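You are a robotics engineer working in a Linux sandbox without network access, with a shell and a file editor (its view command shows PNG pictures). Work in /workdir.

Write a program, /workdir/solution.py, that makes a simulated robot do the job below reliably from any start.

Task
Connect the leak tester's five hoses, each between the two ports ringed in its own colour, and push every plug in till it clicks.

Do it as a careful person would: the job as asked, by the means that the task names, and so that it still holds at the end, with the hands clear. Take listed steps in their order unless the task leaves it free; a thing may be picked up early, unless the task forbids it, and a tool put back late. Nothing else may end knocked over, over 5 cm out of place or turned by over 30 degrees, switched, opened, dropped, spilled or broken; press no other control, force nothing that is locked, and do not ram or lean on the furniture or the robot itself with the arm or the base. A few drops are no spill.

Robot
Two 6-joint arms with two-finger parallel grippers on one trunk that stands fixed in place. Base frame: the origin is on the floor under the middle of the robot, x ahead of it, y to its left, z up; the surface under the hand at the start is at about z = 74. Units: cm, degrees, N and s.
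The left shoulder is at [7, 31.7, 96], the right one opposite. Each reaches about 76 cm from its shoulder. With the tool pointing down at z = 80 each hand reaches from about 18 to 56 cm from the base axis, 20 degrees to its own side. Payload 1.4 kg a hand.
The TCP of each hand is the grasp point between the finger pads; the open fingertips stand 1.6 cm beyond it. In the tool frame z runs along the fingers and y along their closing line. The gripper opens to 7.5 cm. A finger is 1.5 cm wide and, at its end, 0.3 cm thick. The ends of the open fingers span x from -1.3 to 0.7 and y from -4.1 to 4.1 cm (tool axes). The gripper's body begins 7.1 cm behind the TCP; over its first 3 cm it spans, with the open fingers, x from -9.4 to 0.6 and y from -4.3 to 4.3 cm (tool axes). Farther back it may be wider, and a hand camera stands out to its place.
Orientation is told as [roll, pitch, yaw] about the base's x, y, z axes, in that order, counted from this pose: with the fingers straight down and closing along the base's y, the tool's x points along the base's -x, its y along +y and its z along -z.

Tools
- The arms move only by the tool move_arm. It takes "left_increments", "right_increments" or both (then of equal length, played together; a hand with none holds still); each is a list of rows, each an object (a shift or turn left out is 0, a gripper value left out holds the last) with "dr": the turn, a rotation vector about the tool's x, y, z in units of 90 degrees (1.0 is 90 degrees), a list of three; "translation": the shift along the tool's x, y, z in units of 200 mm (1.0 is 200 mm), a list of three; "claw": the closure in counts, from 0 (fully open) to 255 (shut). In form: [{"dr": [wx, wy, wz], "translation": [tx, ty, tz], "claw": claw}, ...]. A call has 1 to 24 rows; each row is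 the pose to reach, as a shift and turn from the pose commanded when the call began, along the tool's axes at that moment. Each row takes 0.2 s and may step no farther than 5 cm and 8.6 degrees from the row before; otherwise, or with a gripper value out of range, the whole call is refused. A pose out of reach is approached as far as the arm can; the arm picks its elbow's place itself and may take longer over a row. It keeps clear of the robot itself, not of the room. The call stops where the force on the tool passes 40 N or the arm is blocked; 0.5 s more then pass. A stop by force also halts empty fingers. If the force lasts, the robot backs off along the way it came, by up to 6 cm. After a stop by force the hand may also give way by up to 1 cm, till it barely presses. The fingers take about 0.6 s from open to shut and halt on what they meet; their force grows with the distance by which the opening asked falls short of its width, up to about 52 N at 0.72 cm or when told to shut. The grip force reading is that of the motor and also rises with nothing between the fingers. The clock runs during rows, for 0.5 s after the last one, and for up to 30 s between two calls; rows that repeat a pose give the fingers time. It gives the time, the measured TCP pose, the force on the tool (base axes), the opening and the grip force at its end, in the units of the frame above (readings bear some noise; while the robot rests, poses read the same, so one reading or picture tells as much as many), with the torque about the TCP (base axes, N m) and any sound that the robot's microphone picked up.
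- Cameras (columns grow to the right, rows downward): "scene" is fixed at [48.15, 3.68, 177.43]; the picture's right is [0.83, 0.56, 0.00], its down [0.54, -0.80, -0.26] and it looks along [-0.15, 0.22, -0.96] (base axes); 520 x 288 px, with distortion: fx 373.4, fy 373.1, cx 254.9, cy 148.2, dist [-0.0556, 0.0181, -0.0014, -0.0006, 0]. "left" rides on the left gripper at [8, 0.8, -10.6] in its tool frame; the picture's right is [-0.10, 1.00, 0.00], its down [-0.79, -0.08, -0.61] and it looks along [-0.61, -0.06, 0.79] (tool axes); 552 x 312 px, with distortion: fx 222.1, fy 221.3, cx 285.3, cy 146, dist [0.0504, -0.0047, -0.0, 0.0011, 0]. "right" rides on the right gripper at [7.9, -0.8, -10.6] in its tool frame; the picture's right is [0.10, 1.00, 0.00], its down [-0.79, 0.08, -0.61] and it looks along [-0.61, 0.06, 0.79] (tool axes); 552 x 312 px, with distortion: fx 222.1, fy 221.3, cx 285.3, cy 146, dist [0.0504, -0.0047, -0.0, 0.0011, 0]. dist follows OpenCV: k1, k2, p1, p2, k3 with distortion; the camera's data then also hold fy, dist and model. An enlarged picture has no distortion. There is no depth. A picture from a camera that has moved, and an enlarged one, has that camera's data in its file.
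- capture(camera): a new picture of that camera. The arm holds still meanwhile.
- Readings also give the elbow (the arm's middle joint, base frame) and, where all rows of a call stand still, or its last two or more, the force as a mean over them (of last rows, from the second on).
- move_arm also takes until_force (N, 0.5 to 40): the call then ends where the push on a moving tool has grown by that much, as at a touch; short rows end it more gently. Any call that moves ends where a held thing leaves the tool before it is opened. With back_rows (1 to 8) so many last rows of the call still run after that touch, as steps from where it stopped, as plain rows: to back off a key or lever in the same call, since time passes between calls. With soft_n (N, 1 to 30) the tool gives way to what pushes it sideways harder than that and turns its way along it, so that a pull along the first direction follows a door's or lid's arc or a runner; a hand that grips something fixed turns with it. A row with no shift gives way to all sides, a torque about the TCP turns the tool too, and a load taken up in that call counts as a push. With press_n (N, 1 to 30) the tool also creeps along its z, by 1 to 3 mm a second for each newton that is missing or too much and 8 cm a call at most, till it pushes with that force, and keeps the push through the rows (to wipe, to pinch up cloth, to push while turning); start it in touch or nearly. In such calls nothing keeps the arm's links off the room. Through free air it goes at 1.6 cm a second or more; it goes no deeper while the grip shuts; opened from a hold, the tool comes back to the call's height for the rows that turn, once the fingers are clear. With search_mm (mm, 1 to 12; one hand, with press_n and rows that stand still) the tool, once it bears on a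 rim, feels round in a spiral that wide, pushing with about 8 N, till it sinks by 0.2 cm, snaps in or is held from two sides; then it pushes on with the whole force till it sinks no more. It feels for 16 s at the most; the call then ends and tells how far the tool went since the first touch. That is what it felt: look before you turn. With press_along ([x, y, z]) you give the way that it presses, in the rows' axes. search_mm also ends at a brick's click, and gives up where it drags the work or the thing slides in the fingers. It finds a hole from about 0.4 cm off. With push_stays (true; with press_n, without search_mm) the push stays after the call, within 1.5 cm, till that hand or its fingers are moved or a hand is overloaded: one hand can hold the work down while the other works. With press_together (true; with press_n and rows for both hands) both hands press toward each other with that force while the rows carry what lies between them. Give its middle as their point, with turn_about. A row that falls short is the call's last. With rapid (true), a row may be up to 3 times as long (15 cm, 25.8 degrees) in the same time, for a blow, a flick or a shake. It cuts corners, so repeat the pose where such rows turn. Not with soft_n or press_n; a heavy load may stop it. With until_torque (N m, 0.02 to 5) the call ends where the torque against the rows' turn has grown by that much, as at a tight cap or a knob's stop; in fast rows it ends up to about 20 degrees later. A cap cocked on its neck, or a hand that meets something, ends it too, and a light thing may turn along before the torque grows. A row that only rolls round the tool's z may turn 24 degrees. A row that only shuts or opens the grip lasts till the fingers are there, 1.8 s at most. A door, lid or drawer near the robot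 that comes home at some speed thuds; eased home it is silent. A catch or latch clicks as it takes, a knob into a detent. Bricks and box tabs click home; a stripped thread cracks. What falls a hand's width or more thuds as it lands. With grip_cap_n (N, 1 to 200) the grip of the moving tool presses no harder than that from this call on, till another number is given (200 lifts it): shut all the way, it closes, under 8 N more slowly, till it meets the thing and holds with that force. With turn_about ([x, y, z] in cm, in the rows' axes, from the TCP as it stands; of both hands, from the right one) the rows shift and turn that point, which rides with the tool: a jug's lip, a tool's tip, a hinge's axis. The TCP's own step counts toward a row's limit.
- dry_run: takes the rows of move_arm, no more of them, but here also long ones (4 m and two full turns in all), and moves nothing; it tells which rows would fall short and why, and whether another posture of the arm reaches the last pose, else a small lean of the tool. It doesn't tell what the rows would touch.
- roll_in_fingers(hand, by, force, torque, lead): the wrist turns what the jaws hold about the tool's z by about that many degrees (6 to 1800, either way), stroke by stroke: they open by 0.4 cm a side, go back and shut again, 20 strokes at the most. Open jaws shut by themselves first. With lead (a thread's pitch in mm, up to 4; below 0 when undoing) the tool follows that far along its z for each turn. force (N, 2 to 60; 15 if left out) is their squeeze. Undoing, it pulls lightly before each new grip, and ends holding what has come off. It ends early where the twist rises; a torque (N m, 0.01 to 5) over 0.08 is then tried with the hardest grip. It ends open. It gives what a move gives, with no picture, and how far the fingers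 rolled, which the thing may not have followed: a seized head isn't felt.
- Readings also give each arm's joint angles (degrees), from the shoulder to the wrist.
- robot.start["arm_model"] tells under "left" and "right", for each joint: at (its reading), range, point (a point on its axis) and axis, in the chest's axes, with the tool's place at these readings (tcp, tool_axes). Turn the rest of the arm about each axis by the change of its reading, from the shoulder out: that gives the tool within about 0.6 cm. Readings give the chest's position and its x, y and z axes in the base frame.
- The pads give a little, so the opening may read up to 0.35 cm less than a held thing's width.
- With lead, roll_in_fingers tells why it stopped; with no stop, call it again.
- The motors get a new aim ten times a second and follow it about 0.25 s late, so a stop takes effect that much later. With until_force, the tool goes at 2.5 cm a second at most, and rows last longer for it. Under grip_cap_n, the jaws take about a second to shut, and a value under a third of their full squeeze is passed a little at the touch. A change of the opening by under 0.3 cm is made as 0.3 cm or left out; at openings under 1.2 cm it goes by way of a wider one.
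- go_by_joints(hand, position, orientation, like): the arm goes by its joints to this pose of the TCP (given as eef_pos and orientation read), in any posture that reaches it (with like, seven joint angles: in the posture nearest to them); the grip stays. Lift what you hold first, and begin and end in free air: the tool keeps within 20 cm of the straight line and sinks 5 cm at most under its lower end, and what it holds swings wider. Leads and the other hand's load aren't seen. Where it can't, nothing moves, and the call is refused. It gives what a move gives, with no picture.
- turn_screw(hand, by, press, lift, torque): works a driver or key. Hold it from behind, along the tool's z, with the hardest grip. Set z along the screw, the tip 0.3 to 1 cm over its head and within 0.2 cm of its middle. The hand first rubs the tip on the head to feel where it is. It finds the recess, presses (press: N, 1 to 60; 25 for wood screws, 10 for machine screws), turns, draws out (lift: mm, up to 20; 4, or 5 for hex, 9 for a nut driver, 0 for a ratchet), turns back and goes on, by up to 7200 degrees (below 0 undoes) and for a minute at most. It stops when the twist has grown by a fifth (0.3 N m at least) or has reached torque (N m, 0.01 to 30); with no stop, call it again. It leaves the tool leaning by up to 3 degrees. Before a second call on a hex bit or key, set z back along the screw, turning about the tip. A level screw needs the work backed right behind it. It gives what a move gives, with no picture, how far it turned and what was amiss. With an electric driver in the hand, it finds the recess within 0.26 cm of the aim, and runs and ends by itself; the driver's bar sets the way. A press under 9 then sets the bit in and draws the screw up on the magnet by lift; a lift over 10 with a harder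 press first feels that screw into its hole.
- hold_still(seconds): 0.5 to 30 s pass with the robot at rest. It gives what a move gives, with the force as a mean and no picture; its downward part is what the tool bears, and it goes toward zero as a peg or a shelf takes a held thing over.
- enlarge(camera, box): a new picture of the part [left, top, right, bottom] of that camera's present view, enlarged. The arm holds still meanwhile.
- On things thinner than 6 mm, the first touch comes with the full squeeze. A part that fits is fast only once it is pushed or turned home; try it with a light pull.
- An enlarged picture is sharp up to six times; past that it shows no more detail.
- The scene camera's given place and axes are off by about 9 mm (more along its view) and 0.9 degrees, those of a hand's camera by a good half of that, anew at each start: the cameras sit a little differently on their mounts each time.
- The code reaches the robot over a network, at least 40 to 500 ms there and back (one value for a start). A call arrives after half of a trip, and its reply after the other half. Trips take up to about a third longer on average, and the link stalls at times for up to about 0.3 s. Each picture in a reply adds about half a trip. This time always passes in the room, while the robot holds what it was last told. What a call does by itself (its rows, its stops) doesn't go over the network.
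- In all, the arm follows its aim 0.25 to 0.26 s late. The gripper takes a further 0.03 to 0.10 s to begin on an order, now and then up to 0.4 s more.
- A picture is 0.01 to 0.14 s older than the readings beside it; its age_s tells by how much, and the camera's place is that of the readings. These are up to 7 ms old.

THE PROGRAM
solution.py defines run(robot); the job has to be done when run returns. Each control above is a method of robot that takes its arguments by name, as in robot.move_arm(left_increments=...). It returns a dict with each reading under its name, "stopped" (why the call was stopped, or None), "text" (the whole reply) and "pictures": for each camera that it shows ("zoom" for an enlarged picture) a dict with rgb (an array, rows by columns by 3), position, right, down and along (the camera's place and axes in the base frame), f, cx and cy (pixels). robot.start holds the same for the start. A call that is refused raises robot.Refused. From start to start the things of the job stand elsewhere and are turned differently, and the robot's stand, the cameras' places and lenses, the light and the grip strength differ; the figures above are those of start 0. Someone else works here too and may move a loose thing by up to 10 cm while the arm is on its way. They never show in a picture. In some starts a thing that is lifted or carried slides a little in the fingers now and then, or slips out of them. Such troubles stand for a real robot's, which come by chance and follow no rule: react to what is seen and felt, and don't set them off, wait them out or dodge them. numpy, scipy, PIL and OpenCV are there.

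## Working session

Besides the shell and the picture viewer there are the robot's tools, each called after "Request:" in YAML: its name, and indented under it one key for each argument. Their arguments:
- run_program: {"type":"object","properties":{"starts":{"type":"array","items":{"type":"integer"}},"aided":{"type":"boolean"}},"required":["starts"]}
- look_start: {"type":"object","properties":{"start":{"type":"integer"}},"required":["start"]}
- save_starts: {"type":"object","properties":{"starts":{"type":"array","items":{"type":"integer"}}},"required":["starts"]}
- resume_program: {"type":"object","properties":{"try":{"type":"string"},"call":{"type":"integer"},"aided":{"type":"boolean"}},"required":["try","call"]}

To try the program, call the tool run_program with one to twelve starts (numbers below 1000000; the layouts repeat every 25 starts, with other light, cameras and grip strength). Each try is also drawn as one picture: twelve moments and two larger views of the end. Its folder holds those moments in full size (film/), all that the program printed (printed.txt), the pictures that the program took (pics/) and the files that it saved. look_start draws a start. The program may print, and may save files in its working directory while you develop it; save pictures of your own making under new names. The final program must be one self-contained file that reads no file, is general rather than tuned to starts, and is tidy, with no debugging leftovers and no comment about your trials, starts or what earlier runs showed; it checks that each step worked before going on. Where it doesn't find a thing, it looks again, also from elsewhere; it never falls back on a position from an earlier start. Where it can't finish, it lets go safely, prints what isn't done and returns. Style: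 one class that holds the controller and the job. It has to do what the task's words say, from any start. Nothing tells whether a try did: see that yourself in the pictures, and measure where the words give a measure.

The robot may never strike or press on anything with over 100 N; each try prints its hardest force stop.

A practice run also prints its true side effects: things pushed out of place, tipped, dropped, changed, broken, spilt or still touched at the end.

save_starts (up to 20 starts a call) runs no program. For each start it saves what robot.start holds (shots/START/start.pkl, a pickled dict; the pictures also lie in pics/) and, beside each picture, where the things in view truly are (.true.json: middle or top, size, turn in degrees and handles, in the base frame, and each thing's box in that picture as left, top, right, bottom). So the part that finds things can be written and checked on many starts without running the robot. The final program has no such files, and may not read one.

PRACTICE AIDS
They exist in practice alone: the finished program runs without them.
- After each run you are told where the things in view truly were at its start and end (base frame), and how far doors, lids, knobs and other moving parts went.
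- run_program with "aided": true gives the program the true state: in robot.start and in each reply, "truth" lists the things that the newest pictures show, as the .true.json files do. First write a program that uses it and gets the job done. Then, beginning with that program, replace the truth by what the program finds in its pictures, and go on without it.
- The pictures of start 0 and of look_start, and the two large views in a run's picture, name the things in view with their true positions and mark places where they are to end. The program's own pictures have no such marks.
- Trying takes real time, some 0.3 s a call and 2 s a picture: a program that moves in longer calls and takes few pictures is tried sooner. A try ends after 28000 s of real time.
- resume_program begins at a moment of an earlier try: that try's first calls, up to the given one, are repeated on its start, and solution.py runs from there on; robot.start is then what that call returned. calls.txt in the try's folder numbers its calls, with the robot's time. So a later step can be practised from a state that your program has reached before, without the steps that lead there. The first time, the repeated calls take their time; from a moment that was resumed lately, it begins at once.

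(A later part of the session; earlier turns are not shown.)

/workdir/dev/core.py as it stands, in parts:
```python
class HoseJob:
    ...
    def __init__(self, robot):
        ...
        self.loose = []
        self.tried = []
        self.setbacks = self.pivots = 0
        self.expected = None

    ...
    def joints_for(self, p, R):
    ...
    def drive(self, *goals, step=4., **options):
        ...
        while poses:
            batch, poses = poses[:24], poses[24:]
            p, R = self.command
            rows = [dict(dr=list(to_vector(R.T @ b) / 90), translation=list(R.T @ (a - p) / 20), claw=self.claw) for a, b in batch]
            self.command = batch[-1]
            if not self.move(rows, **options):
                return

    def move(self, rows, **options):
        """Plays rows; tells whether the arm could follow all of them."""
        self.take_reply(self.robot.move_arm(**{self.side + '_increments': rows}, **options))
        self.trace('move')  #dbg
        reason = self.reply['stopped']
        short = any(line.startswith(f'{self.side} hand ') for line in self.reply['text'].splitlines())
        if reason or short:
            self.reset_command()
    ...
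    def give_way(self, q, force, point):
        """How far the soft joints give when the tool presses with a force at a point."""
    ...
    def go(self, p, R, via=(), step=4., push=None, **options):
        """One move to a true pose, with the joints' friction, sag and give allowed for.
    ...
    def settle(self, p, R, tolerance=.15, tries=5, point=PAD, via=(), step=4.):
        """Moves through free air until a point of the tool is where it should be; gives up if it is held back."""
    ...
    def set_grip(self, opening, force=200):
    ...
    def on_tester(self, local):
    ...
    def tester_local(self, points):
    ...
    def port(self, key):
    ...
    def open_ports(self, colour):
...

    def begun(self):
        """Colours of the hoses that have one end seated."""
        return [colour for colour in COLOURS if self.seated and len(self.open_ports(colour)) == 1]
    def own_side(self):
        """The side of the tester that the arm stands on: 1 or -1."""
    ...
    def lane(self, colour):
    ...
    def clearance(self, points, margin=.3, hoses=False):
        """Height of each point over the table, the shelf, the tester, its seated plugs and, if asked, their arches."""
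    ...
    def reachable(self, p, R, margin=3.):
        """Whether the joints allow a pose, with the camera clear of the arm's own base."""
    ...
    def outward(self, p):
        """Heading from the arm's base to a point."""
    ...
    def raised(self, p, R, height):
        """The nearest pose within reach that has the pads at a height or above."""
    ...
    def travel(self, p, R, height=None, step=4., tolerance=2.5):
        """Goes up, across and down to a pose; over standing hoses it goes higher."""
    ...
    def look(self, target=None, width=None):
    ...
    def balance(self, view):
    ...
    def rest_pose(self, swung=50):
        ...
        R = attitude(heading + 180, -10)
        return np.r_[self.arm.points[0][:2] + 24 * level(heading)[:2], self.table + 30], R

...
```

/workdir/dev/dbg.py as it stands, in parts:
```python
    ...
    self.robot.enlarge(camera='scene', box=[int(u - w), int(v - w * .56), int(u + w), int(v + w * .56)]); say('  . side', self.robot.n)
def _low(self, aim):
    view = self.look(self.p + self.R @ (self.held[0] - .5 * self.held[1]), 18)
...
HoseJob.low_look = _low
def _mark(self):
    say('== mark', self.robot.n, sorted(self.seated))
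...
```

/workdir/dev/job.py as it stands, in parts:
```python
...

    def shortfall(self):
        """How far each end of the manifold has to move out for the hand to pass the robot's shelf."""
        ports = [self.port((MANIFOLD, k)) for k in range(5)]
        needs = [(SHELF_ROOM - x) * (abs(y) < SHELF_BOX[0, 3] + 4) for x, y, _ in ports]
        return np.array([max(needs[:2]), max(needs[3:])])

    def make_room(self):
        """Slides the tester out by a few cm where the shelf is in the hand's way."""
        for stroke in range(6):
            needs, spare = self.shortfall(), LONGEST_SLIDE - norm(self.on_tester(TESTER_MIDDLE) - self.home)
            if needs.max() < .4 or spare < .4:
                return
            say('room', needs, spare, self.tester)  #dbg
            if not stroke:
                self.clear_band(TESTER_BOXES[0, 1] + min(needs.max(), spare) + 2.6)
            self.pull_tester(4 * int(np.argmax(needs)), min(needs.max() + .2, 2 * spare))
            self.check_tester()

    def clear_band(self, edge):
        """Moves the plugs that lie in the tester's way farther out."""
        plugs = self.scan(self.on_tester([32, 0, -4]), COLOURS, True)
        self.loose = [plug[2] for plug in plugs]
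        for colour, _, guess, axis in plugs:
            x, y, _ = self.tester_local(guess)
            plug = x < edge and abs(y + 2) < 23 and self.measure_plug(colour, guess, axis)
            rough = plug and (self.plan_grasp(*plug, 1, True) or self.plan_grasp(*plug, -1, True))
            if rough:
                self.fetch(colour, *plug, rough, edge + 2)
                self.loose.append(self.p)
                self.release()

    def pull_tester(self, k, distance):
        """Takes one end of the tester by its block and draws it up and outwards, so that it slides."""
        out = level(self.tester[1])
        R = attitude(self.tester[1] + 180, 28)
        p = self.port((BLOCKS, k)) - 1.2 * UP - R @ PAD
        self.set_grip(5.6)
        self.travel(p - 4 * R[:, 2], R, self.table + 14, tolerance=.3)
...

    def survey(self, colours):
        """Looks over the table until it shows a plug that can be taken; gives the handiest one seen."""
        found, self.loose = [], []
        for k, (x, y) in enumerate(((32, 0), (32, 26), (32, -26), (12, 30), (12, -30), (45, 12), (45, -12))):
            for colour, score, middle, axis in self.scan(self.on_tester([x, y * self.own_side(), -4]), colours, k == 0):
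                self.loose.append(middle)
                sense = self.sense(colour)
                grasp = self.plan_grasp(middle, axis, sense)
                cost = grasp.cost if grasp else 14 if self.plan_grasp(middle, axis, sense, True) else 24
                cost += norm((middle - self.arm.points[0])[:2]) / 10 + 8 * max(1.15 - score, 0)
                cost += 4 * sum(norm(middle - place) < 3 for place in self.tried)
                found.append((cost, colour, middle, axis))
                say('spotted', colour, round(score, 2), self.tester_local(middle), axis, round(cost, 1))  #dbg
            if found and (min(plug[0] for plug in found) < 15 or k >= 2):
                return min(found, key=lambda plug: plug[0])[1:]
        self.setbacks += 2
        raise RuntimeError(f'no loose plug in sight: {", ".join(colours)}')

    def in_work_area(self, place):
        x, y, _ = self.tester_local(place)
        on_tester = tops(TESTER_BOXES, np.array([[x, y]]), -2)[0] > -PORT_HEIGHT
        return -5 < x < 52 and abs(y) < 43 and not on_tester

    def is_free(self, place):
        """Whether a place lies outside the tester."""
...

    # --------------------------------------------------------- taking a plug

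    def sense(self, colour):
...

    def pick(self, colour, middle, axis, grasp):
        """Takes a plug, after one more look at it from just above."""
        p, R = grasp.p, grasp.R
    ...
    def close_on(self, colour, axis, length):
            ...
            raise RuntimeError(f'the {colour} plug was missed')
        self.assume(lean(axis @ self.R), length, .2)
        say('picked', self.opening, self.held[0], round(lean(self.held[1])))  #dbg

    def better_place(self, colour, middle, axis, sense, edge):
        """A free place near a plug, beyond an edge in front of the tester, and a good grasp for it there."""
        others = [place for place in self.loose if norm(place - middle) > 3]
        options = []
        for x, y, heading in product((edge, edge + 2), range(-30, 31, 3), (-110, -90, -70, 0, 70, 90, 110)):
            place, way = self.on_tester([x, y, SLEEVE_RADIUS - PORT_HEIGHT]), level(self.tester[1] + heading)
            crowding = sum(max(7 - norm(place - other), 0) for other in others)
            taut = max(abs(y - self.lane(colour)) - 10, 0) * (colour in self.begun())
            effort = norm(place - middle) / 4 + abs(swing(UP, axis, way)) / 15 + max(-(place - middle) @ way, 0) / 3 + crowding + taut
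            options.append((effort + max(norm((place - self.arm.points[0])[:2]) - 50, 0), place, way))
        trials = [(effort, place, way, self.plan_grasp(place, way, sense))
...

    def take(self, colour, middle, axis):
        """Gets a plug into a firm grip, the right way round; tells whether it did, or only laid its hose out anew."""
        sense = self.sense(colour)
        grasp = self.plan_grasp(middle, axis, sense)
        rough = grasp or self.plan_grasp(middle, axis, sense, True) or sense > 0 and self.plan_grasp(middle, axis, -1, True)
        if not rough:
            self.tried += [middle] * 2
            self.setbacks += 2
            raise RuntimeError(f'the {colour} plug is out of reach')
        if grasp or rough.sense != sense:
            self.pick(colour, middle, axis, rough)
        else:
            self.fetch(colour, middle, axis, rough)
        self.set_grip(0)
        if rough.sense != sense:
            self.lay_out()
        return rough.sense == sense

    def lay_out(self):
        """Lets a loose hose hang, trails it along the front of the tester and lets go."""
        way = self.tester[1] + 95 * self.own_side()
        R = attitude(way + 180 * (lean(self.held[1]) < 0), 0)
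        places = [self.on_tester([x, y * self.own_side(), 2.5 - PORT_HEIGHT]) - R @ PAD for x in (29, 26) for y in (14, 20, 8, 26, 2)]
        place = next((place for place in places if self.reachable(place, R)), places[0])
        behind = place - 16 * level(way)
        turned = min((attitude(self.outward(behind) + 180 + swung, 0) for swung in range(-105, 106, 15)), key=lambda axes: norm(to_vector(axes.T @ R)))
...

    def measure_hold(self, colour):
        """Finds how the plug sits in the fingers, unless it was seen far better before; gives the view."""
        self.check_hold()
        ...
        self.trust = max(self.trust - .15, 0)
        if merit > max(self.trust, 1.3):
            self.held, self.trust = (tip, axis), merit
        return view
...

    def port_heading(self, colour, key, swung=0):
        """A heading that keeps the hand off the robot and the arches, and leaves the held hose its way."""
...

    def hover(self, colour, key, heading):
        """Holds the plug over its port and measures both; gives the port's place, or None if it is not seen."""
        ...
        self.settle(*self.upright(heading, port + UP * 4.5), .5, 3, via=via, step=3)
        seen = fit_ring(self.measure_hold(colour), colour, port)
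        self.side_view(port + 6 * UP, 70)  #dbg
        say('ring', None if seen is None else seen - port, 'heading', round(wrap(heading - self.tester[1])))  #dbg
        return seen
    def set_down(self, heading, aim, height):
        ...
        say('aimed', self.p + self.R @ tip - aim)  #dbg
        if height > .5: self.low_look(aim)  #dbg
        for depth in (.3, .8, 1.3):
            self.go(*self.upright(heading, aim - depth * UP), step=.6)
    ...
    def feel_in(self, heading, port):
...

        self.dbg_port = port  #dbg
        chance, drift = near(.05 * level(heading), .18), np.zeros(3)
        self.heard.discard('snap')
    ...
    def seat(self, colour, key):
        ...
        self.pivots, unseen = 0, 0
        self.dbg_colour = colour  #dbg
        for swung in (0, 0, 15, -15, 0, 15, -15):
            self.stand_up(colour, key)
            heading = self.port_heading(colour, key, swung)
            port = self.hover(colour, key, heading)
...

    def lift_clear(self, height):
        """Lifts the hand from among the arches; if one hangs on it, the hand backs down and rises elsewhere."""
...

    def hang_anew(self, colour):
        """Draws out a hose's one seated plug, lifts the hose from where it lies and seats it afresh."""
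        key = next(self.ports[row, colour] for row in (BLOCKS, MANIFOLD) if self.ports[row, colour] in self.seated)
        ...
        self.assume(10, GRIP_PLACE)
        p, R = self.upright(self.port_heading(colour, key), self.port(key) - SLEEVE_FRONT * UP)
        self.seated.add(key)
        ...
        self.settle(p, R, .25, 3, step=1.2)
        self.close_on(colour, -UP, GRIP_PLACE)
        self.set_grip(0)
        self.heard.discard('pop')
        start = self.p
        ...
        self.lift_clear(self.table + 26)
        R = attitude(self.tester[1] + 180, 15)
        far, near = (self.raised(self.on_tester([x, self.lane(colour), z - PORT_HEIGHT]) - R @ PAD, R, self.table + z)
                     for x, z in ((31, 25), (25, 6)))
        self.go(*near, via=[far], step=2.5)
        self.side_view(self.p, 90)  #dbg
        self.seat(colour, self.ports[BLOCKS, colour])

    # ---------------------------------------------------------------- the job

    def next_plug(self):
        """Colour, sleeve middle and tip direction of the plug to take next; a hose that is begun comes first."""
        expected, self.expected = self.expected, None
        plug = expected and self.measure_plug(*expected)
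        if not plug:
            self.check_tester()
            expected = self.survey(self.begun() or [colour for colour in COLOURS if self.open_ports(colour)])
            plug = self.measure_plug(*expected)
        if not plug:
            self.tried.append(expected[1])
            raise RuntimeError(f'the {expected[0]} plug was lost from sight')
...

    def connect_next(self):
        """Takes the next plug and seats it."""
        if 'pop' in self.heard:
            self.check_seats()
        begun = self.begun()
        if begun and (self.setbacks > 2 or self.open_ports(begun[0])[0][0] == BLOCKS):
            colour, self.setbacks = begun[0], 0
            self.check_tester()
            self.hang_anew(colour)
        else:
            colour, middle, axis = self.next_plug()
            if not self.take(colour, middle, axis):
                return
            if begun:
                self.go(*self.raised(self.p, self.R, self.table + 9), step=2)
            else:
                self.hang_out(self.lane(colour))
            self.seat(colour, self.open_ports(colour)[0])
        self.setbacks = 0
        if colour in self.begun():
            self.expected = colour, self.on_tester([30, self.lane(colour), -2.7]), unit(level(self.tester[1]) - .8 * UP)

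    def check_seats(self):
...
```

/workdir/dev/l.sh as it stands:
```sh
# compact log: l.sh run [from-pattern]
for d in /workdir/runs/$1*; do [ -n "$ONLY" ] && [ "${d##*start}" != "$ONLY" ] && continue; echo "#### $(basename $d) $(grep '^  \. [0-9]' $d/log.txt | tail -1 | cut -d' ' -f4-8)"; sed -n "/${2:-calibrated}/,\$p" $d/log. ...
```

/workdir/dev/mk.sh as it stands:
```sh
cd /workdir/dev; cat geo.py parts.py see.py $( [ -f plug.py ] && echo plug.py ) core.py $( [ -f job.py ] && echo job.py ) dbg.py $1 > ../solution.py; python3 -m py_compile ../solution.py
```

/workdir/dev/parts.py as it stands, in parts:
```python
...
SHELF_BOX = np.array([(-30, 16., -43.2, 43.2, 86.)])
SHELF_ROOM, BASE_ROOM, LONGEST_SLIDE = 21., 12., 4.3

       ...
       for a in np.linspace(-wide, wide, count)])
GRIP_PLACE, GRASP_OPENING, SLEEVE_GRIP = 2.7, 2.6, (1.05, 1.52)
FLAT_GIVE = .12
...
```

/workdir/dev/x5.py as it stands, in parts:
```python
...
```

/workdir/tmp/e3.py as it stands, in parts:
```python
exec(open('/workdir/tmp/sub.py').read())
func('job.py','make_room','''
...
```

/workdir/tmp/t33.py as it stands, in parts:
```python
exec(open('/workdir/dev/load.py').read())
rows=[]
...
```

```bash
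cd /workdir; cat > tmp/t31.py <<'E'
exec(open('/workdir/dev/load.py').read())
ims=[]
for run in ('032_start0','032_start5','032_start17','032_start19','032_start21','032_start6','031_start24','032_start7'):
    v=[v for v in load(run) if v.tag=='survey'][0]
    o,yaw=v.tester
    on=lambda l:o+np.asarray(l,float)@turn(UP,yaw).T
    im=np.uint8(255*(v.rgb/255)**.8)
    band=on([(x,y,.4-PORT_HEIGHT) for x in np.arange(22,26.6,.2) for y in np.arange(-23,20,.2)])
    px=project(v,band)
    areas={c:round(float(((sample(likeness(v,c),px)>.5)*in_frame(v,px)).sum()*.04),1) for c in COLOURS}
    print(run,o,round(yaw),areas,in_frame(v,px).mean())
    cv2.polylines(im,[np.int32(project(v,on([(22,-23,-4.2),(26.6,-23,-4.2),(26.6,20,-4.2),(22,20,-4.2)])))],True,(255,0,255),1)
    cv2.putText(im,run,(3,16),0,.6,(255,0,255),1,cv2.LINE_AA);ims.append(im)
sheet(ims,3,s=.8)
E
python3 tmp/t31.py
```

```text
032_start0 [17.85 36.25 78.72] -1 {'red': 9.7, 'yellow': 0.0, 'green': 4.3, 'blue': 0.0, 'white': 0.7} 0.8218992248062016
032_start5 [19.41 37.41 78.64] 6 {'red': 0.0, 'yellow': 0.0, 'green': 6.6, 'blue': 8.1, 'white': 2.6} 0.9775193798449613
032_start17 [18.07 39.1  78.66] 6 {'red': 0.0, 'yellow': 0.0, 'green': 0.0, 'blue': 0.0, 'white': 0.0} 0.9647286821705426
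032_start19 [18.   35.6  78.67] -3 {'red': 0.0, 'yellow': 0.0, 'green': 13.2, 'blue': 0.0, 'white': 0.7} 0.9653100775193798
032_start21 [20.56 38.53 78.51] -4 {'red': 0.0, 'yellow': 0.0, 'green': 0.0, 'blue': 0.2, 'white': 0.1} 0.9310077519379845
032_start6 [22.32 41.47 78.75] -2 {'red': 0.0, 'yellow': 0.0, 'green': 5.6, 'blue': 4.5, 'white': 21.8} 0.9434108527131783
031_start24 [17.34 36.14 78.59] 4 {'red': 3.2, 'yellow': 0.0, 'green': 6.6, 'blue': 8.8, 'white': 1.4} 0.9315891472868217
032_start7 [24.26 36.75 78.74] 3 {'red': 0.0, 'yellow': 0.0, 'green': 6.4, 'blue': 0.0, 'white': 0.9} 0.9684108527131783
```

View /workdir/tmp/a.png

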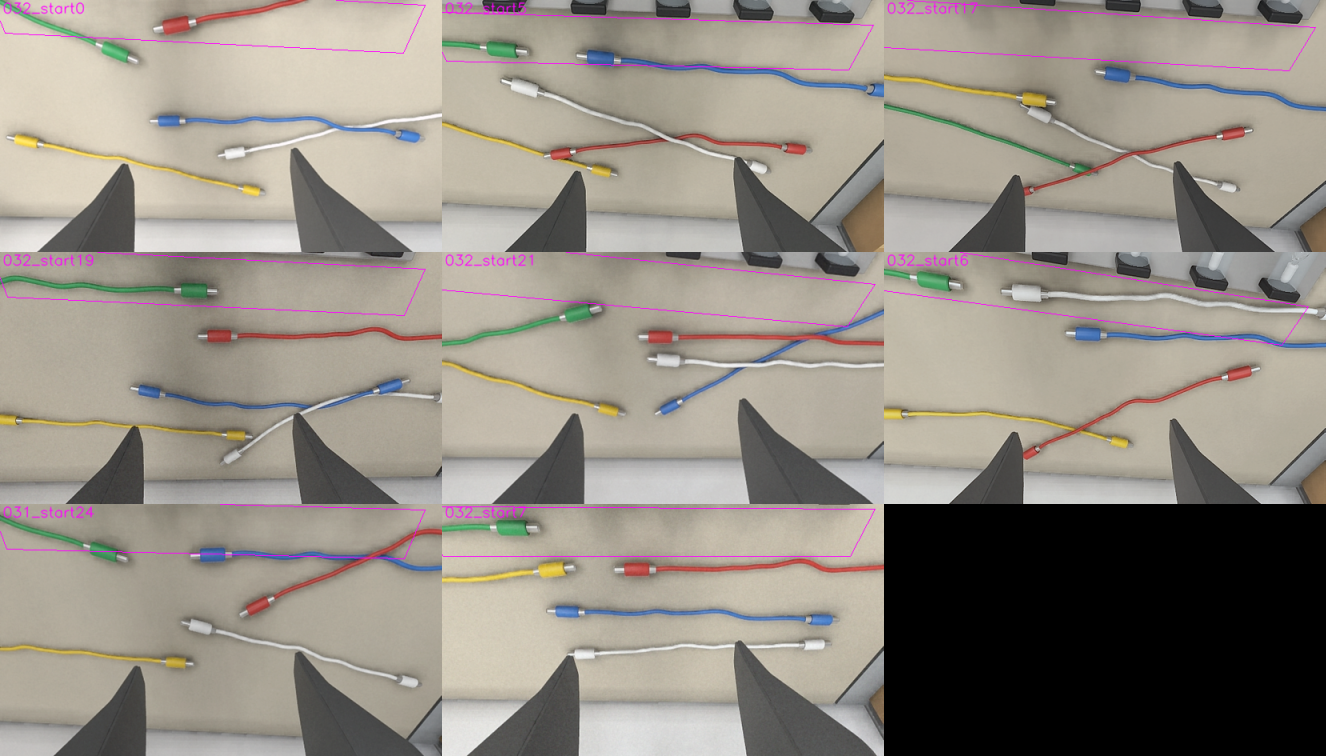

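```bash
cd /workdir; for r in 032_start0 032_start5 032_start17 032_start19 032_start21 031_start24; do echo "## $r"; grep -E "^(room|follow|pull|fetch)" runs/$r/log.txt | head -24 | cut -c1-150 | sed 's/np.float64//; s/array//' | awk '/^pull/{last=$0; next} {if(last!=""){print "   " last; last=""} print}'; done
```

```text
## 032_start0
room [3.49 2.98] 4.3 (([17.85, 36.25, 78.72]), (-1.4092956992743964))
fetch red [24.65 -5.14 -3.92] -> [28.69 -3.   -3.9 ] [ 0.32 -0.95  0.  ] cost 0.0 0.0
   pull 36 [ 1.51 -0.1   0.02]
follow [ 1.29 -0.68  3.15] 9
room [1.65 2.07] 2.898402375685657 (([19.14, 35.57, 78.72]), (1.7381369654124539))
   pull 36 [ 2.92 -0.43  0.27]
follow [ 1.46 -0.02 -3.81] 9
room [0.9  0.14] 1.4560309179918018 (([20.61, 35.55, 78.72]), (-2.067270579988085))
## 032_start5
room [0.91 2.27] 4.3 (([19.41, 37.41, 78.64]), (5.560358335338683))
fetch green [ 25.   -16.75  -3.96] -> [ 27.47 -21.    -3.9 ] [-0.1  1.   0. ] cost 0.0 0.0
   pull 27 [3.55 0.58 0.2 ]
follow [ 1.97  1.18 -4.82] 9
## 032_start17
room [2.15 3.71] 4.3 (([18.07, 39.1 , 78.66]), (6.397622293320488))
   pull 27 [4.65 0.83 0.17]
follow [ 2.62  1.57 -6.53] 9
fetch green [38.18  1.03 -3.97] -> [28.   3.  -3.9] [0. 1. 0.] cost 9.5 0.0
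## 032_start19
room [3.78 2.6 ] 4.3 (([18.  , 35.6 , 78.67]), (-3.224752220054934))
fetch green [24.72 -3.26 -3.97] -> [28.98  6.   -3.9 ] [0.06 1.   0.  ] cost 0.0 0.0
   pull 33 [ 4.7  -0.77  0.28]
follow [ 2.76 -1.71  7.07] 9
room [-0.23  0.71] 1.2633323621320964 (([20.76, 33.89, 78.67]), (3.8491189856867507))
   pull 30 [1.55 0.09 0.15]
follow [ 0.84  0.29 -2.04] 10
## 032_start21
room [ 1.33 -0.  ] 4.3 (([20.56, 38.53, 78.51]), (-3.666977987253941))
   pull 27 [ 2.37 -0.42 -0.01]
follow [ 1.3  -0.78  3.63] 9
fetch white [23.33 -3.75  5.45] -> [26.  -9.  -3.9] [ 0.34 -0.94  0.  ] cost 0.0 1.3750000000000009
## 031_start24
fetch green [ 26.81 -12.78  -3.96] -> [ 29.32 -12.    -3.9 ] [0.28 0.96 0.  ] cost 0.0 0.0
fetch blue [26.71 -0.95 -3.97] -> [29.32 -3.   -3.9 ] [ 0.07 -1.    0.  ] cost 0.0 0.0
room [3.19 4.12] 4.3 (([17.34, 36.14, 78.59]), (3.819950411245167))
   pull 27 [5.18 0.88 0.17]
follow [ 2.96  1.9  -7.36] 9
room [1.56 0.26] 1.4615383792102454 (([20.3 , 38.03, 78.59]), (-3.5425030571291245))
   pull 30 [ 2.38 -0.36  0.02]
follow [ 1.31 -0.73  3.68] 9
room [-0.63 -0.  ] 0.08027617060828174 (([21.61, 37.31, 78.59]), (0.14103600320245757))
```

```bash
cd /workdir; echo "y x  (180,-10) (150) (125) (110) (95) (80) (125,5) (125,-25) (-125) (-95)"; tail -12 runs/033*/log.txt; for s in 4 6 12 15 19 5 17 21; do python3 dev/s.py "032_start$s" | grep -E "^[0-9]+\([13579]\)" | cut -c1-140 | head -5; done
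```

```text
y x  (180,-10) (150) (125) (110) (95) (80) (125,5) (125,-25) (-125) (-95)
24 19 87b 87b 87b 87b 87b 87b 87b 87b 87b 87b
24 21 87b 87b 84b 85b 85b 86b 83b 85b 84b 85b
24 23 87b 86b 76b  --  -- 81b  -- 82b 77b  --
31.7 19 87b 86b 87b 87b 87b 87b 87b 87b 87b 87b
31.7 21 87b 80b 84b 85b 85b 86b 83b 85b 84b 85b
31.7 23 87b 77b 76b  --  -- 81b  -- 82b 77b  --
39 19 80b 86b 87b 87b 87b 87b 87b 87b 87b 87b
39 21 78b 80b 84b 85b 85b 87j 83b 85b 87b 85b
39 23 77b 76b  --  --  -- 87j  -- 82b 77b  --
50 19  --  -- 80b 87j 87j 87j 81b 87j 77b 77b
50 21  --  --  -- 87j 87j 87j  --  -- 77b  --
50 23  --  --  --  -- 87j 87j  --  -- 77b  --
107(1) G[31,13 h-23 d36] F0.7 F0.4 F F φ13 φ13 OK27
199(3) B[28,-14 h-60 d73] hov1.3(0.8,-0.9) c4 T224:blue was missed
229(3) B[31,-12 h-19 d42] hov1.2(0.9,-0.3) F F0.5 F φ11 φ11 OK21
319(5) W[31,-3 h-24 d38] hov1.1(0.9,-0.3) F F φ5 φ24? OK27
433(7) R[30,4 h-27 d43] hov0.8(-1.1,-0.6) F F0.8 F0.6 F φ15 φ15 OK21
75(1) G[32,14 h-3 d34] c5 F F φ5~ φ7? OK21
159(3) B[31,-8 h25 d33] F F φ7 φ7~ OK21
270(5) R[26,17 h70 d32] F F φ0~ φ0? x g0.8 φ-2 x OK21
376(7) W[28,-2 h-52 d42] F F φ10? φ26? φ33? φ18? F F0.4 F0.4 F φ10~ φ24? x !440:short OK27
499(9) Y[22,4 h-42 d41] c6 F0.6 F F φ-1~ φ-2? OK27
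87(1) G[30,9 h-16 d35] c4 F F φ10 φ9 OK21
191(3) R[30,9 h-1 d45] c5 F F0.5 F0.5 F φ15 φ13 OK21
281(5) Y[31,-4 h17 d23] F F φ5 φ1 OK27
386(7) W[21,2 h86 d1] hov0.7(-0.8,-0.0) T396:white was missed
401(7) W[31,1 h-20 d42] c4 F F φ8 φ9~ OK27
83(1) R[29,4 h-24 d42] c5 F F φ5 φ5 OK21
201(3) G[28,9 h35 d52] hov0.8(-0.3,0.8) c6 F F F φ13 φ13 OK21
292(5) B[32,-17 h-7 d35] c5 F F φ8 φ8 OK21
383(7) Y[32,-7 h-2 d33] c4 at(0.5,0.0,0.4) F F F φ17 φ17 x OK21
507(9) W[32,-3 h-4 d35] c5 F F φ1~ φ1? OK21
135(1) R[29,9 h-22 d62] c5 F F φ-1 φ1 OK21
224(3) G[28,12 h-27 d70] c5 F0.5 F F φ9 φ9 OK21
312(5) B[30,-14 h-41 d34] F F φ7 φ9 OK21
403(7) W[28,-1 h32 d73] c7 F F φ12 φ13 OK21
493(9) Y[32,-10 h-4 d35] F F φ6 φ7 !528:short !530:short X33(0.0,0.1,-1.0) g0.8 φ4 x g-0.3 OK33
108(1) W[29,1 h11 d45] F F0.5 F φ1 φ5~ x OK21
205(3) R[31,7 h3 d44] c4 F F φ3 φ4 x g-0.4 x OK21
304(5) B[26,-19 h-58 d64] c4 F F φ12 φ12 !339:short x g0.4 !346:short x !355:short x x back(-0.4,-0.4,-0.1) !370:short x x g-0.6 φ12 !392:sh
615(5) B[22,-11 h-90 d90] hov0.7(1.2,0.9) c9 T624:blue has moved
629(5) B[23,-10 h-145 d44] T632:blue is out of reach
143(1) R[30,8 h10 d46] c4 F0.7 F0.5 F F φ9 φ9 OK21
227(3) Y[30,-13 h-31 d30] F F φ0 φ4 X33(-0.1,-0.1,-1.4) g0.9 φ-1 x g-0.7 φ1 OK21
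342(5) B[28,-9 h-30 d36] F F φ6 φ7 !379:short !381:short x g0.4 x x x back(-0.3,-0.2,0.1) x back(-0.4,-0.3,0.1) x x g-0.6 φ7 !441:short x !4
624(5) B[22,-14 h-83 d7] T628:blue is out of reach
633(5) anew blue (1, 0) unplug 8 [0.06 0.06 0.35] set() !642:heard: pop unplug 14 [ 1.46 -0.22 1.99] {'pop'} φ47 C !655:the held thing left 
94(1) G[30,15 h6 d39] c4 F F φ10 φ10 !130:short x g0.4 x g-0.6 φ11 !152:short !154:short x g0.5 x g-0.6 φ10 !177:short x g0.6 x x x g-0.7 φ1
313(1) G[30,12 h51 d36] F F φ6 φ6 !350:short OK21
402(3) R[30,10 h-17 d41] c3 F F φ4 φ4 OK21
486(5) W[23,-4 h-72 d-31] fetch->26,-9 hov0.1(-1.2,0.1) T494:white has moved
499(5) W[27,12 h10 d47] hov1.5(0.6,0.5) c3 F0.5 F F0.4 F φ10 φ9 !553:short x !564:short !566:short !568:short X33(-0.0,-0.1,-1.1) g0.7 φ8 x 
```

```bash
cd /workdir; cp -r dev dev_bak8; cat > tmp/e1.py <<'E'
exec(open('/workdir/tmp/sub.py').read())
sub('parts.py', "SHELF_ROOM, BASE_ROOM, LONGEST_SLIDE = 21., 12., 4.3", "SHELF_ROOM, BASE_ROOM, LONGEST_SLIDE = 23., 12., 4.4")
sub('parts.py', "GRIP_PLACE, GRASP_OPENING, SLEEVE_GRIP = 2.7, 2.6, (1.05, 1.52)", "GRIP_PLACE, GRASP_OPENING, SLEEVE_GRIP, DEEP_GRIP = 2.7, 2.6, (1.05, 1.52), 1.205")
# ---- arm
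sub('core.py', """            batch, poses = poses[:24], poses[24:]
            p, R = self.command
            rows = [dict(dr=list(to_vector(R.T @ b) / 90), translation=list(R.T @ (a - p) / 20), claw=self.claw) for a, b in batch]
            self.command = batch[-1]
""", """            batch, poses = poses[:24], poses[24:]
            rows, self.command = self.rows_to(batch), batch[-1]
""")
sub('core.py', '''    def move(self, rows, **options):
''', '''    def rows_to(self, poses):
        p, R = self.command
        return [dict(dr=list(to_vector(R.T @ b) / 90), translation=list(R.T @ (a - p) / 20), claw=self.claw) for a, b in poses]

    def fell_short(self, reply):
        return any(line.startswith(f'{self.side} hand ') and 'short' in line for line in reply['text'].splitlines())

    def can_press(self, p, R, force):
        """Whether the robot lets the hand come down to a pose and press on with a force."""
        goal, above = self.joints_for(p, R), self.joints_for(p + 10 * UP, R)
        stops = [(self.q + above) / 2, above, goal, goal + self.give_way(goal, -force * UP, p)]
        rows = self.rows_to([forward(self.arm, q)[:2] for q in stops])
        return not self.fell_short(self.robot.dry_run(**{self.side + '_increments': rows}))

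    def move(self, rows, **options):
''')
sub('core.py', """        reason = self.reply['stopped']
        short = any(line.startswith(f'{self.side} hand ') for line in self.reply['text'].splitlines())
""", """        reason, short = self.reply['stopped'], self.fell_short(self.reply)
""")
# ---- room
func('job.py', 'shortfall', '''
    def shortfall(self):
        """How far each end of the manifold should move out for the hand to pass the robot's shelf."""
        wished = min(SHELF_ROOM, self.home[0] - TESTER_MIDDLE[0] + LONGEST_SLIDE)
        ports = [self.port((MANIFOLD, k)) for k in range(5)]
        needs = [max(wished - x, 0) * (abs(y) < SHELF_BOX[0, 3] + 4) for x, y, _ in ports]
        return np.array([max(needs[:2]), max(needs[3:])])
''')
func('job.py', 'make_room', '''
    def make_room(self):
        """Slides the tester out by a few cm where the shelf is in the hand's way."""
        for stroke in range(6):
            needs, spare = self.shortfall(), LONGEST_SLIDE - norm(self.on_tester(TESTER_MIDDLE) - self.home)
            say('room', needs, spare, self.tester)  #dbg
            if needs.max() < (.5 if stroke else 1.25) or spare < .4:
                return
            if not stroke:
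                self.clear_band(TESTER_BOXES[0, 1] + min(needs.max(), spare + 1) + 1.2)
            self.pull_tester(4 * int(np.argmax(needs)), min(needs.max() - .2 * needs.min(), 1.5 * spare))
            self.check_tester()
''')
func('job.py', 'clear_band', '''
    def clear_band(self, edge):
        """Lays the hoses that lie between the tester and an edge in front of it farther out."""
        band = self.on_tester([(x, y, .4 - PORT_HEIGHT) for x in np.arange(21.6, edge, .2) for y in np.arange(-23, 20, .2)])
        for _ in range(5):
            view = self.overlook(self.on_tester([27, 0, -4]), True)
            pixels = project(view, band)
            areas = {colour: .04 * np.sum((sample(likeness(view, colour), pixels) > .5) * in_frame(view, pixels)) - 3 * (colour == 'white')
                     for colour in COLOURS if self.shifted.count(colour) < 2}
            say('band', round(edge, 1), {c: round(float(a), 1) for c, a in areas.items()})  #dbg
            colour = max(areas, key=areas.get, default=None)
            if not colour or areas[colour] < 1.5:
                return
            self.shifted.append(colour)
            _, middle, axis = self.look_closely(*self.survey([colour]))
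            self.pick(colour, middle, axis, self.any_grasp(colour, middle, axis))
            self.set_grip(0)
            self.lay_out(edge + 2)
''')
sub('core.py', "        self.tried = []\n", "        self.tried = []\n        self.shifted = []\n")
func('job.py', 'scan', '''
    def overlook(self, target, bare):
        """A view of the table around a place; one that shows mostly bare table also sets the white balance."""
        wishes = [(self.outward(target) + 180, t, 0, d) for t in (-5, -15, -25, -35) for d in (38, 44, 50)]
        pose = self.viewpoint(target, wishes)
        if not pose:
            raise RuntimeError('the table cannot be looked over')
        self.travel(*pose)
        view = self.look(target, 54)
        if bare:
            self.balance(view)
        self.keep('survey', view)  #dbg
        return view

    def plugs_in(self, view, colour):
        """Score, sleeve middle and tip direction of the loose plugs that a view shows whole."""
        return [(score, middle, axis)
                for score, middle, axis in spot_plugs(view, colour, self.table, (0, 20, 40) if colour in self.begun() else (0,))
                if self.in_work_area(middle) and in_frame(view, project(view, middle + np.outer((-4, 3), axis))).all()]
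''')
sub('job.py', '''        """A view of the table around a place; one that shows mostly bare table also sets the white balance."""
        wishes = [(self.outward(target) + 180, t, 0, d) for t in (-5, -15, -25, -35) for d in (38, 44, 50)]
        pose = self.viewpoint(target, wishes)
        if not pose:
            raise RuntimeError('the table cannot be looked over')
''', '''        """A view of the table around a place, if the arm can get one; a view of bare table also sets the white balance."""
        pose = self.viewpoint(target, [(self.outward(target) + 180, t, 0, d) for t in (-5, -15, -25, -35) for d in (38, 44, 50)])
        if not pose:
            return None
''')
sub('job.py', """            view = self.overlook(self.on_tester([27, 0, -4]), True)
""", """            view = self.overlook(self.on_tester([27, 0, -4]), True)
            if not view:
                return
""")
func('job.py', 'survey', '''
    def survey(self, colours):
        """Looks over the table until it shows a plug that can be taken; gives the handiest one seen."""
        found, self.loose = [], []
        for k, (x, y) in enumerate(((29, 0), (32, 26), (32, -26), (45, 12), (45, -12), (12, 30), (12, -30))):
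            view = self.overlook(self.on_tester([x, y * self.own_side(), -4]), k == 0)
            for colour, (score, middle, axis) in ((colour, plug) for colour in COLOURS if view for plug in self.plugs_in(view, colour)):
                self.loose.append(middle)
                if colour not in colours:
                    continue
                sense = self.sense(colour)
                grasp = self.plan_grasp(middle, axis, sense)
                cost = grasp.cost if grasp else 14 if self.plan_grasp(middle, axis, sense, True) else 24
                cost += norm((middle - self.arm.points[0])[:2]) / 10 + 30 * max(1.15 - score, 0)
                cost += 4 * sum(norm(middle - place) < 3 for place in self.tried)
                found.append((cost, colour, middle, axis))
                say('spotted', colour, round(score, 2), self.tester_local(middle), axis, round(cost, 1))  #dbg
            if found and min(plug[0] for plug in found) < 15 + 3 * k:
                break
        if not found:
            self.setbacks += 2
            raise RuntimeError(f'no loose plug in sight: {", ".join(colours)}')
        return min(found, key=lambda plug: plug[0])[1:]
''')
sub('job.py', '''    # --------------------------------------------------------- taking a plug
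''', '''    def look_closely(self, colour, guess, axis):
        """Colour, sleeve middle and tip direction of a plug that was spotted from afar."""
        plug = self.measure_plug(colour, guess, axis)
        if not plug:
            self.tried += [guess] * 3
            raise RuntimeError(f'the {colour} plug was lost from sight')
        return colour, *plug

    # --------------------------------------------------------- taking a plug
''')
func('job.py', 'next_plug', '''
    def next_plug(self):
        """Colour, sleeve middle and tip direction of the plug to take next; a hose that is begun comes first."""
        expected, self.expected = self.expected, None
        plug = expected and self.measure_plug(*expected)
        if plug:
            return expected[0], *plug
        self.check_tester()
        return self.look_closely(*self.survey(self.begun() or [colour for colour in COLOURS if self.open_ports(colour)]))
''')
# ---- taking
sub('job.py', '''    def pick(self, colour, middle, axis, grasp):
''', '''    def any_grasp(self, colour, middle, axis):
        """A rough grasp; for a loose hose it may be the wrong way round."""
        sense = self.sense(colour)
        grasp = self.plan_grasp(middle, axis, sense, True) or sense > 0 and self.plan_grasp(middle, axis, -1, True)
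        if not grasp:
            self.tried += [middle] * 2
            self.setbacks += 2
            raise RuntimeError(f'the {colour} plug is out of reach')
        return grasp

    def pick(self, colour, middle, axis, grasp):
''')
sub('job.py', '''    def better_place(self, colour, middle, axis, sense, edge):
        """A free place near a plug, beyond an edge in front of the tester, and a good grasp for it there."""
        others = [place for place in self.loose if norm(place - middle) > 3]
        options = []
        for x, y, heading in product((edge, edge + 2), range''', '''    def crowding(self, place):
        """How near a place is to the other plugs that were seen on the table."""
        return sum(max(7 - norm((place - other)[:2]), 0) for other in self.loose if norm(other - self.tried[-1]) > 3)

    def better_place(self, colour, middle, axis, sense):
        """A free place near a plug, in front of the tester, and a good grasp for it there."""
        options = []
        for x, y, heading in product((26, 28), range''')
sub('job.py', "            crowding = sum(max(7 - norm(place - other), 0) for other in others)\n", "")
sub('job.py', """max(-(place - middle) @ way, 0) / 3 + crowding + taut
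            options.append((effort + max(""", """max(-(place - middle) @ way, 0) / 3 + taut
            options.append((effort + self.crowding(place) + max(""")
func('job.py', 'fetch', '''
    def regrip(self, colour, place, way, grasp):
        """Brings the held plug to a place on the table and there presses it home into a light grip."""
        via = [(self.p - 2 * self.R[:, 2] + UP, self.R), self.raised(grasp.p, grasp.R, self.table + 4)]
        self.settle(grasp.p + 1.6 * UP, grasp.R, .4, 2, via=via, step=2.5)
        self.check_hold()
        self.set_grip(0, 2)
        self.go(grasp.p, grasp.R, step=1, push=(-6 * UP, place))
        say('regrip', self.p - grasp.p, self.tester_local(place), way)  #dbg
        self.go(self.p, grasp.R)
        self.close_on(colour, way, GRIP_PLACE)
''')
sub('job.py', """        self.assume(lean(axis @ self.R), length, .2)
""", """        self.assume(lean(axis @ self.R), length, .2)
        if axis[2] >= -.3:
            self.set_grip(0)
""")
func('job.py', 'take', '''
    def take(self, colour, middle, axis):
        """Gets a plug into a firm grip, the right way round; tells whether it did, or only laid its hose out anew."""
        sense = self.sense(colour)
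        good = self.plan_grasp(middle, axis, sense)
        grasp = good or self.any_grasp(colour, middle, axis)
        self.pick(colour, middle, axis, grasp)
        if grasp.sense != sense:
            self.lay_out()
        elif not good or self.opening < DEEP_GRIP:
            self.regrip(colour, *self.better_place(colour, middle, axis, sense))
        return grasp.sense == sense
''')
sub('job.py', """self.any_grasp(colour, middle, axis))
            self.set_grip(0)
""", """self.any_grasp(colour, middle, axis))
""")
sub('job.py', '''    def lay_out(self):
        """Lets a loose hose hang, trails it along the front of the tester and lets go."""''', '''    def lay_out(self, edge=26.):
        """Lets a loose hose hang, trails it along the front of the tester, beyond an edge, and lets go."""''')
sub('job.py', """        places = [self.on_tester([x, y * self.own_side(), 2.5 - PORT_HEIGHT]) - R @ PAD for x in (29, 26) for y in (14, 20, 8, 26, 2)]
        place = next((place for place in places if self.reachable(place, R)), places[0])
""", """        places = [self.on_tester([edge + x, y * self.own_side(), 2.5 - PORT_HEIGHT]) - R @ PAD for x in (3, 6, 0) for y in (14, 20, 8, 26, 2)]
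        place = min(places, key=lambda place: self.crowding(place) + 50 * (not self.reachable(place, R)))
""")
sub('job.py', '''    def measure_hold(self, colour):
        """Finds how the plug sits in the fingers, unless it was seen far better before; gives the view."""''', '''    def measure_hold(self, colour, over_port=False):
        """Finds how the plug sits in the fingers, unless it was seen far better before; gives the view.

        The things behind a plug that is over its port can mislead, so a new lean has to show clearly there.
        """''')
sub('job.py', """        if merit > max(self.trust, 1.3):
""", """        surprise = over_port and abs(lean(axis) - lean(self.held[1])) > 6
        if merit > max(self.trust, 1.45 if surprise else 1.05 if colour == 'white' else 1.3):
""")
sub('job.py', "fit_ring(self.measure_hold(colour), colour, port)", "fit_ring(self.measure_hold(colour, True), colour, port)")
# ---- seating with a frame instead of a heading
func('job.py', 'port_heading', '''
    def approach(self, colour, key, swung=0):
        """Axes for a plug over its port that keep the hand off the robot and the arches, and leave the held hose its way.

        Close to the robot's shelf the hand may have to slant away from it a little.
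        """
        wished = self.tester[1] + (180 if key[0] == BLOCKS else 125 * np.sign(self.lane(colour) - PORTS[key][1]))
        arches = [np.linspace(PORTS[self.ports[BLOCKS, other]], PORTS[self.ports[MANIFOLD, other]], 9) + 11 * UP
                  for other in COLOURS if key[0] == BLOCKS and not self.open_ports(other)]
        home = self.port(key) - SLEEVE_FRONT * UP
        cramped = home[0] < SHELF_ROOM + 3
        options = []
        for aside, slant in product(range(-55, 56, 5), (0, 3, 6) if cramped else (0,)):
            axes = turn((0, 1, 0), slant) @ attitude(wished + aside)
            p, R = self.upright(axes, home)
            room = self.clearance(p + hand_points(GRASP_OPENING) @ R.T).min()
            x, y, _ = ((self.on_tester(np.reshape(arches, (-1, 3))) - p) @ R).T
            cost = (abs(aside - swung) / 20 + slant / 2.5 + np.minimum(1.6 - x, 5.3 - np.abs(y)).max(initial=0)
                    + 10 * max(-room, 0) + 50 * (not (self.reachable(p, R) and self.reachable(p + 6 * UP, R))))
            options.append(SimpleNamespace(cost=cost, axes=axes, pose=(p, R), aside=aside, slant=slant))
        options.sort(key=lambda option: option.cost)
        for force, option in product((30, 16), options[:40]):
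            if not cramped or option.cost < options[0].cost + 8 and self.can_press(*option.pose, force):
                if option is not options[0]: say('approach', force, option.aside, option.slant, round(option.cost - options[0].cost, 1))  #dbg
                return option.axes
        say('approach none')  #dbg
        return options[0].axes
''')
func('job.py', 'upright', '''
    def upright(self, axes, place):
        """The pose that has the held plug along the third of some axes, with its tip at a place."""
        R = axes @ turn((0, 1, 0), -lean(self.held[1]))
        return place - R @ self.held[0], R
''')
s=open('/workdir/dev/job.py').read()
a=s.index('    def hover(self'); b=s.index('    def lift_clear')
t=s[a:b].replace("'heading', round(wrap(heading - self.tester[1]))","'h', round(wrap(bearing(axes[:, 0]) - self.tester[1]))").replace('level(heading)','axes[:, 0]').replace('self.port_heading','self.approach').replace('heading','axes')
s=s[:a]+t+s[b:]
open('/workdir/dev/job.py','w').write(s)
sub('job.py', '''    def hang_anew(self, colour):
        """Draws out a hose's one seated plug, lifts the hose from where it lies and seats it afresh."""''', '''    def take_out(self, colour):
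        """Draws out a hose's one seated plug and lays the hose on the table, for a fresh start."""''')
sub('job.py', "self.upright(self.port_heading(colour, key), self.port", "self.upright(self.approach(colour, key), self.port")
sub('job.py', """        self.close_on(colour, -UP, GRIP_PLACE)
        self.set_grip(0)
""", """        self.close_on(colour, -UP, GRIP_PLACE)
""")
sub('job.py', """        R = attitude(self.tester[1] + 180, 15)
        far, near = (self.raised(self.on_tester([x, self.lane(colour), z - PORT_HEIGHT]) - R @ PAD, R, self.table + z)
                     for x, z in ((31, 25), (25, 6)))
        self.go(*near, via=[far], step=2.5)
        self.side_view(self.p, 90)  #dbg
        self.seat(colour, self.ports[BLOCKS, colour])
""", """        self.lay_out()
""")
func('job.py', 'connect_next', '''
    def connect_next(self):
        """Takes the next plug and seats it; a begun hose that keeps failing is taken out again."""
        if 'pop' in self.heard:
            self.check_seats()
        begun = self.begun()
        if begun and (self.setbacks > 3 or self.open_ports(begun[0])[0][0] == BLOCKS):
            self.setbacks, self.expected = 0, None
            self.check_tester()
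            return self.take_out(begun[0])
        colour, middle, axis = self.next_plug()
        if not self.take(colour, middle, axis):
            return
        if begun:
            self.go(*self.raised(self.p, self.R, self.table + 9), step=2)
        else:
            self.hang_out(self.lane(colour))
        self.seat(colour, self.open_ports(colour)[0])
        self.setbacks = 0
        if not begun:
            self.expected = colour, self.on_tester([30, self.lane(colour), -2.7]), unit(level(self.tester[1]) - .8 * UP)
''')
sub('job.py', "        if height > .5: self.low_look(aim)  #dbg\n", "")
sub('job.py', "        self.dbg_port = port  #dbg\n", "")
sub('job.py', "        self.dbg_colour = colour  #dbg\n", "")
s=open('/workdir/dev/dbg.py').read(); a=s.index('def _low'); b=s.index('def _mark'); open('/workdir/dev/dbg.py','w').write(s[:a]+s[b:])
E
python3 tmp/e1.py; sh dev/mk.sh x5.py; grep -h " hand " runs/03[0-2]*/log.txt | sed 's/.*\(left\|right\) hand /hand /' | sed 's/[0-9.]\+/N/g' | sort | uniq -c | sort -rn | head; sed -n '/def hover/,/def lift_clear/p' dev/job.py | grep -n "axes"
```

```text
     97 hand out of reach, approached as far as the arm can: row N (row N: the arm would meet the robot's body; short by N cm and N degrees) left joints allow a turn about the tool's z of: [N, -N]
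     65 hand out of reach, approached as far as the arm can: row N (row N: the arm would meet the robot's body; short by N cm and N degrees) left joints allow a turn about the tool's z of: [N, N]
      3 hand out of reach, approached as far as the arm can: row N (row N: the arm would meet the robot's body; short by N cm and N degrees) left joints allow a turn about the tool's z of: [N, -N] heard: snap
      2 TROUBLE something keeps the hand off the green plug
      1 TROUBLE something keeps the hand off the yellow plug
1:    def hover(self, colour, key, axes):
6:            via = [self.raised(self.p, self.R, port[2] + height + 3), self.upright(axes, port + UP * height)]
9:        self.settle(*self.upright(axes, port + UP * 4.5), .5, 3, via=via, step=3)
12:        say('ring', None if seen is None else seen - port, 'h', round(wrap(bearing(axes[:, 0]) - self.tester[1])))  #dbg
15:    def set_down(self, axes, aim, height):
18:        self.settle(*self.upright(axes, aim + height * UP), .1, 4, point=tip, step=1)
21:            self.go(*self.upright(axes, aim - depth * UP), step=.6)
27:    def press_home(self, axes, touch, port, gauged):
34:            self.go(*self.upright(axes, np.r_[touch[:2], place[2]]), step=.8, push=(-force * UP, touch))
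42:        self.go(*self.upright(axes, np.r_[touch[:2], place[2] + .15]), step=1.5)
45:    def feel_in(self, axes, port):
55:        chance, drift = near(.05 * axes[:, 0], .18), np.zeros(3)
59:            touch = self.set_down(axes, aim - drift, .4 if tries else .55)
62:            depth = self.press_home(axes, touch, port, tries > 0)
82:            axes = self.approach(colour, key, swung)
83:            port = self.hover(colour, key, axes)
91:            if self.feel_in(axes, self.port(key) if port is None else port):
```

```bash
cd /workdir; cat > tmp/e2.py <<'E'
exec(open('/workdir/tmp/sub.py').read())
sub('job.py', """        if axis[2] >= -.3:
            self.set_grip(0)
""", """        self.set_grip(0)
        self.check_hold()
""")
func('job.py', 'survey', '''
    def survey(self, colours):
        """Looks over the table until it shows a plug that can be taken; gives the handiest one seen."""
        found, self.loose = [], []
        for k, (x, y) in enumerate(((29, 0), (32, 26), (32, -26), (45, 12), (45, -12), (12, 30), (12, -30))):
            view = self.overlook(self.on_tester([x, y * self.own_side(), -4]), k == 0)
            for colour in self.unfinished() if view else ():
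                plugs = self.plugs_in(view, colour)
                self.loose += [middle for _, middle, _ in plugs]
                found += [(self.effort(colour, *plug), colour, *plug[1:]) for plug in plugs if colour in colours]
            if found and min(plug[0] for plug in found) < 15 + 3 * k:
                break
        if not found:
            self.setbacks += 2
            raise RuntimeError(f'no loose plug in sight: {", ".join(colours)}')
        return min(found, key=lambda plug: plug[0])[1:]

    def effort(self, colour, score, middle, axis):
        """How unhandy a spotted plug is: hard to grasp, far off, doubtful or tried before."""
        sense = self.sense(colour)
        grasp = self.plan_grasp(middle, axis, sense)
        cost = grasp.cost if grasp else 14 if self.plan_grasp(middle, axis, sense, True) else 24
        cost += norm((middle - self.arm.points[0])[:2]) / 10 + 30 * max(1.15 - score, 0)
        cost += 4 * sum(norm(middle - place) < 3 for place in self.tried)
        say('spotted', colour, round(score, 2), self.tester_local(middle), axis, round(cost, 1))  #dbg
        return cost
''')
sub('job.py', "self.begun() or [colour for colour in COLOURS if self.open_ports(colour)]))", "self.begun() or self.unfinished()))")
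sub('core.py', '''    def begun(self):
''', '''    def unfinished(self):
        return [colour for colour in COLOURS if self.open_ports(colour)]

    def begun(self):
''')
E
python3 tmp/e2.py; sh dev/mk.sh x5.py; for s in 4 6 12 15 18 19 23 0 5 17; do grep -E "^  \. [0-9]+ t" runs/032_start$s/log.txt | tail -1 | cut -c1-30; done; nproc; python3 - <<'E'
import ast,builtins,sys
src=open('/workdir/solution.py').read(); t=ast.parse(src)
# crude check of self.attr use and of undefined names
cls=[n for n in t.body if isinstance(n,ast.ClassDef) and n.name=='HoseJob'][0]
defs={n.name for n in cls.body if isinstance(n,ast.FunctionDef)}
st={n.attr for n in ast.walk(cls) if isinstance(n,ast.Attribute) and isinstance(n.ctx,ast.Store)}
used={n.attr for n in ast.walk(cls) if isinstance(n,ast.Attribute) and isinstance(n.value,ast.Name) and n.value.id=='self'}
print('undefined attrs',used-defs-st,'unused methods',defs-used)
import symtable
g=symtable.symtable(src,'s','exec'); top={s.get_name() for s in g.get_symbols() if s.is_assigned() or s.is_imported() or s.is_namespace()}
def walk(tb):
    for s in tb.get_symbols():
        if s.is_global() and s.get_name() not in top and not hasattr(builtins,s.get_name()): print('undefined',s.get_name(),tb.get_name())
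    for c in tb.get_children(): walk(c)
walk(g)
E
```

```text
  . 614 t 859.5 w 1737 pad [-0
  . 563 t 825.0 w 1836 pad [-0
  . 547 t 863.9 w 1948 pad [-4
  . 557 t 814.2 w 1794 pad [-7
  . 726 t 1231.8 w 2490 pad [-
  . 568 t 872.6 w 1990 pad [ 0
  . 592 t 850.4 w 2033 pad [ 1
  . 893 t 1433.1 w 3045 pad [-
  . 952 t 1441.8 w 3279 pad [ 
  . 1450 t 1706.2 w 4609 pad [
2
undefined attrs {'seen', 'side_view', 'mark', 'keep', 'trace'} unused methods {'__init__', 'work'}
```

```bash
cd /workdir; cat > dev/lint.py <<'E'
import ast,builtins,symtable
src=open('/workdir/solution.py').read(); t=ast.parse(src)
cls=[n for n in t.body if isinstance(n,ast.ClassDef) and n.name=='HoseJob'][0]
defs={n.name for n in cls.body if isinstance(n,ast.FunctionDef)}
st={n.attr for n in ast.walk(cls) if isinstance(n,ast.Attribute) and isinstance(n.ctx,ast.Store)}
used={n.attr for n in ast.walk(cls) if isinstance(n,ast.Attribute) and isinstance(n.value,ast.Name) and n.value.id=='self'}
print('undefined attrs',used-defs-st,'unused methods',defs-used)
g=symtable.symtable(src,'s','exec'); top={s.get_name() for s in g.get_symbols() if s.is_assigned() or s.is_imported() or s.is_namespace()}
loads={n.id for n in ast.walk(t) if isinstance(n,ast.Name) and isinstance(n.ctx,ast.Load)}
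print('unused globals',top-loads)
def walk(tb):
    for s in tb.get_symbols():
        if s.is_global() and s.get_name() not in top and not hasattr(builtins,s.get_name()): print('undefined',s.get_name(),tb.get_name())
    for c in tb.get_children(): walk(c)
walk(g)
E
sh dev/mk.sh x5.py; python3 dev/lint.py; grep -c "def effort\|def take_out\|def can_press\|def approach" solution.py; ls runs | tail -2
```

```text
undefined attrs {'seen', 'trace', 'mark', 'keep', 'side_view'} unused methods {'__init__', 'work'}
unused globals {'run', 'time'}
4
032_start7
033_start5
```

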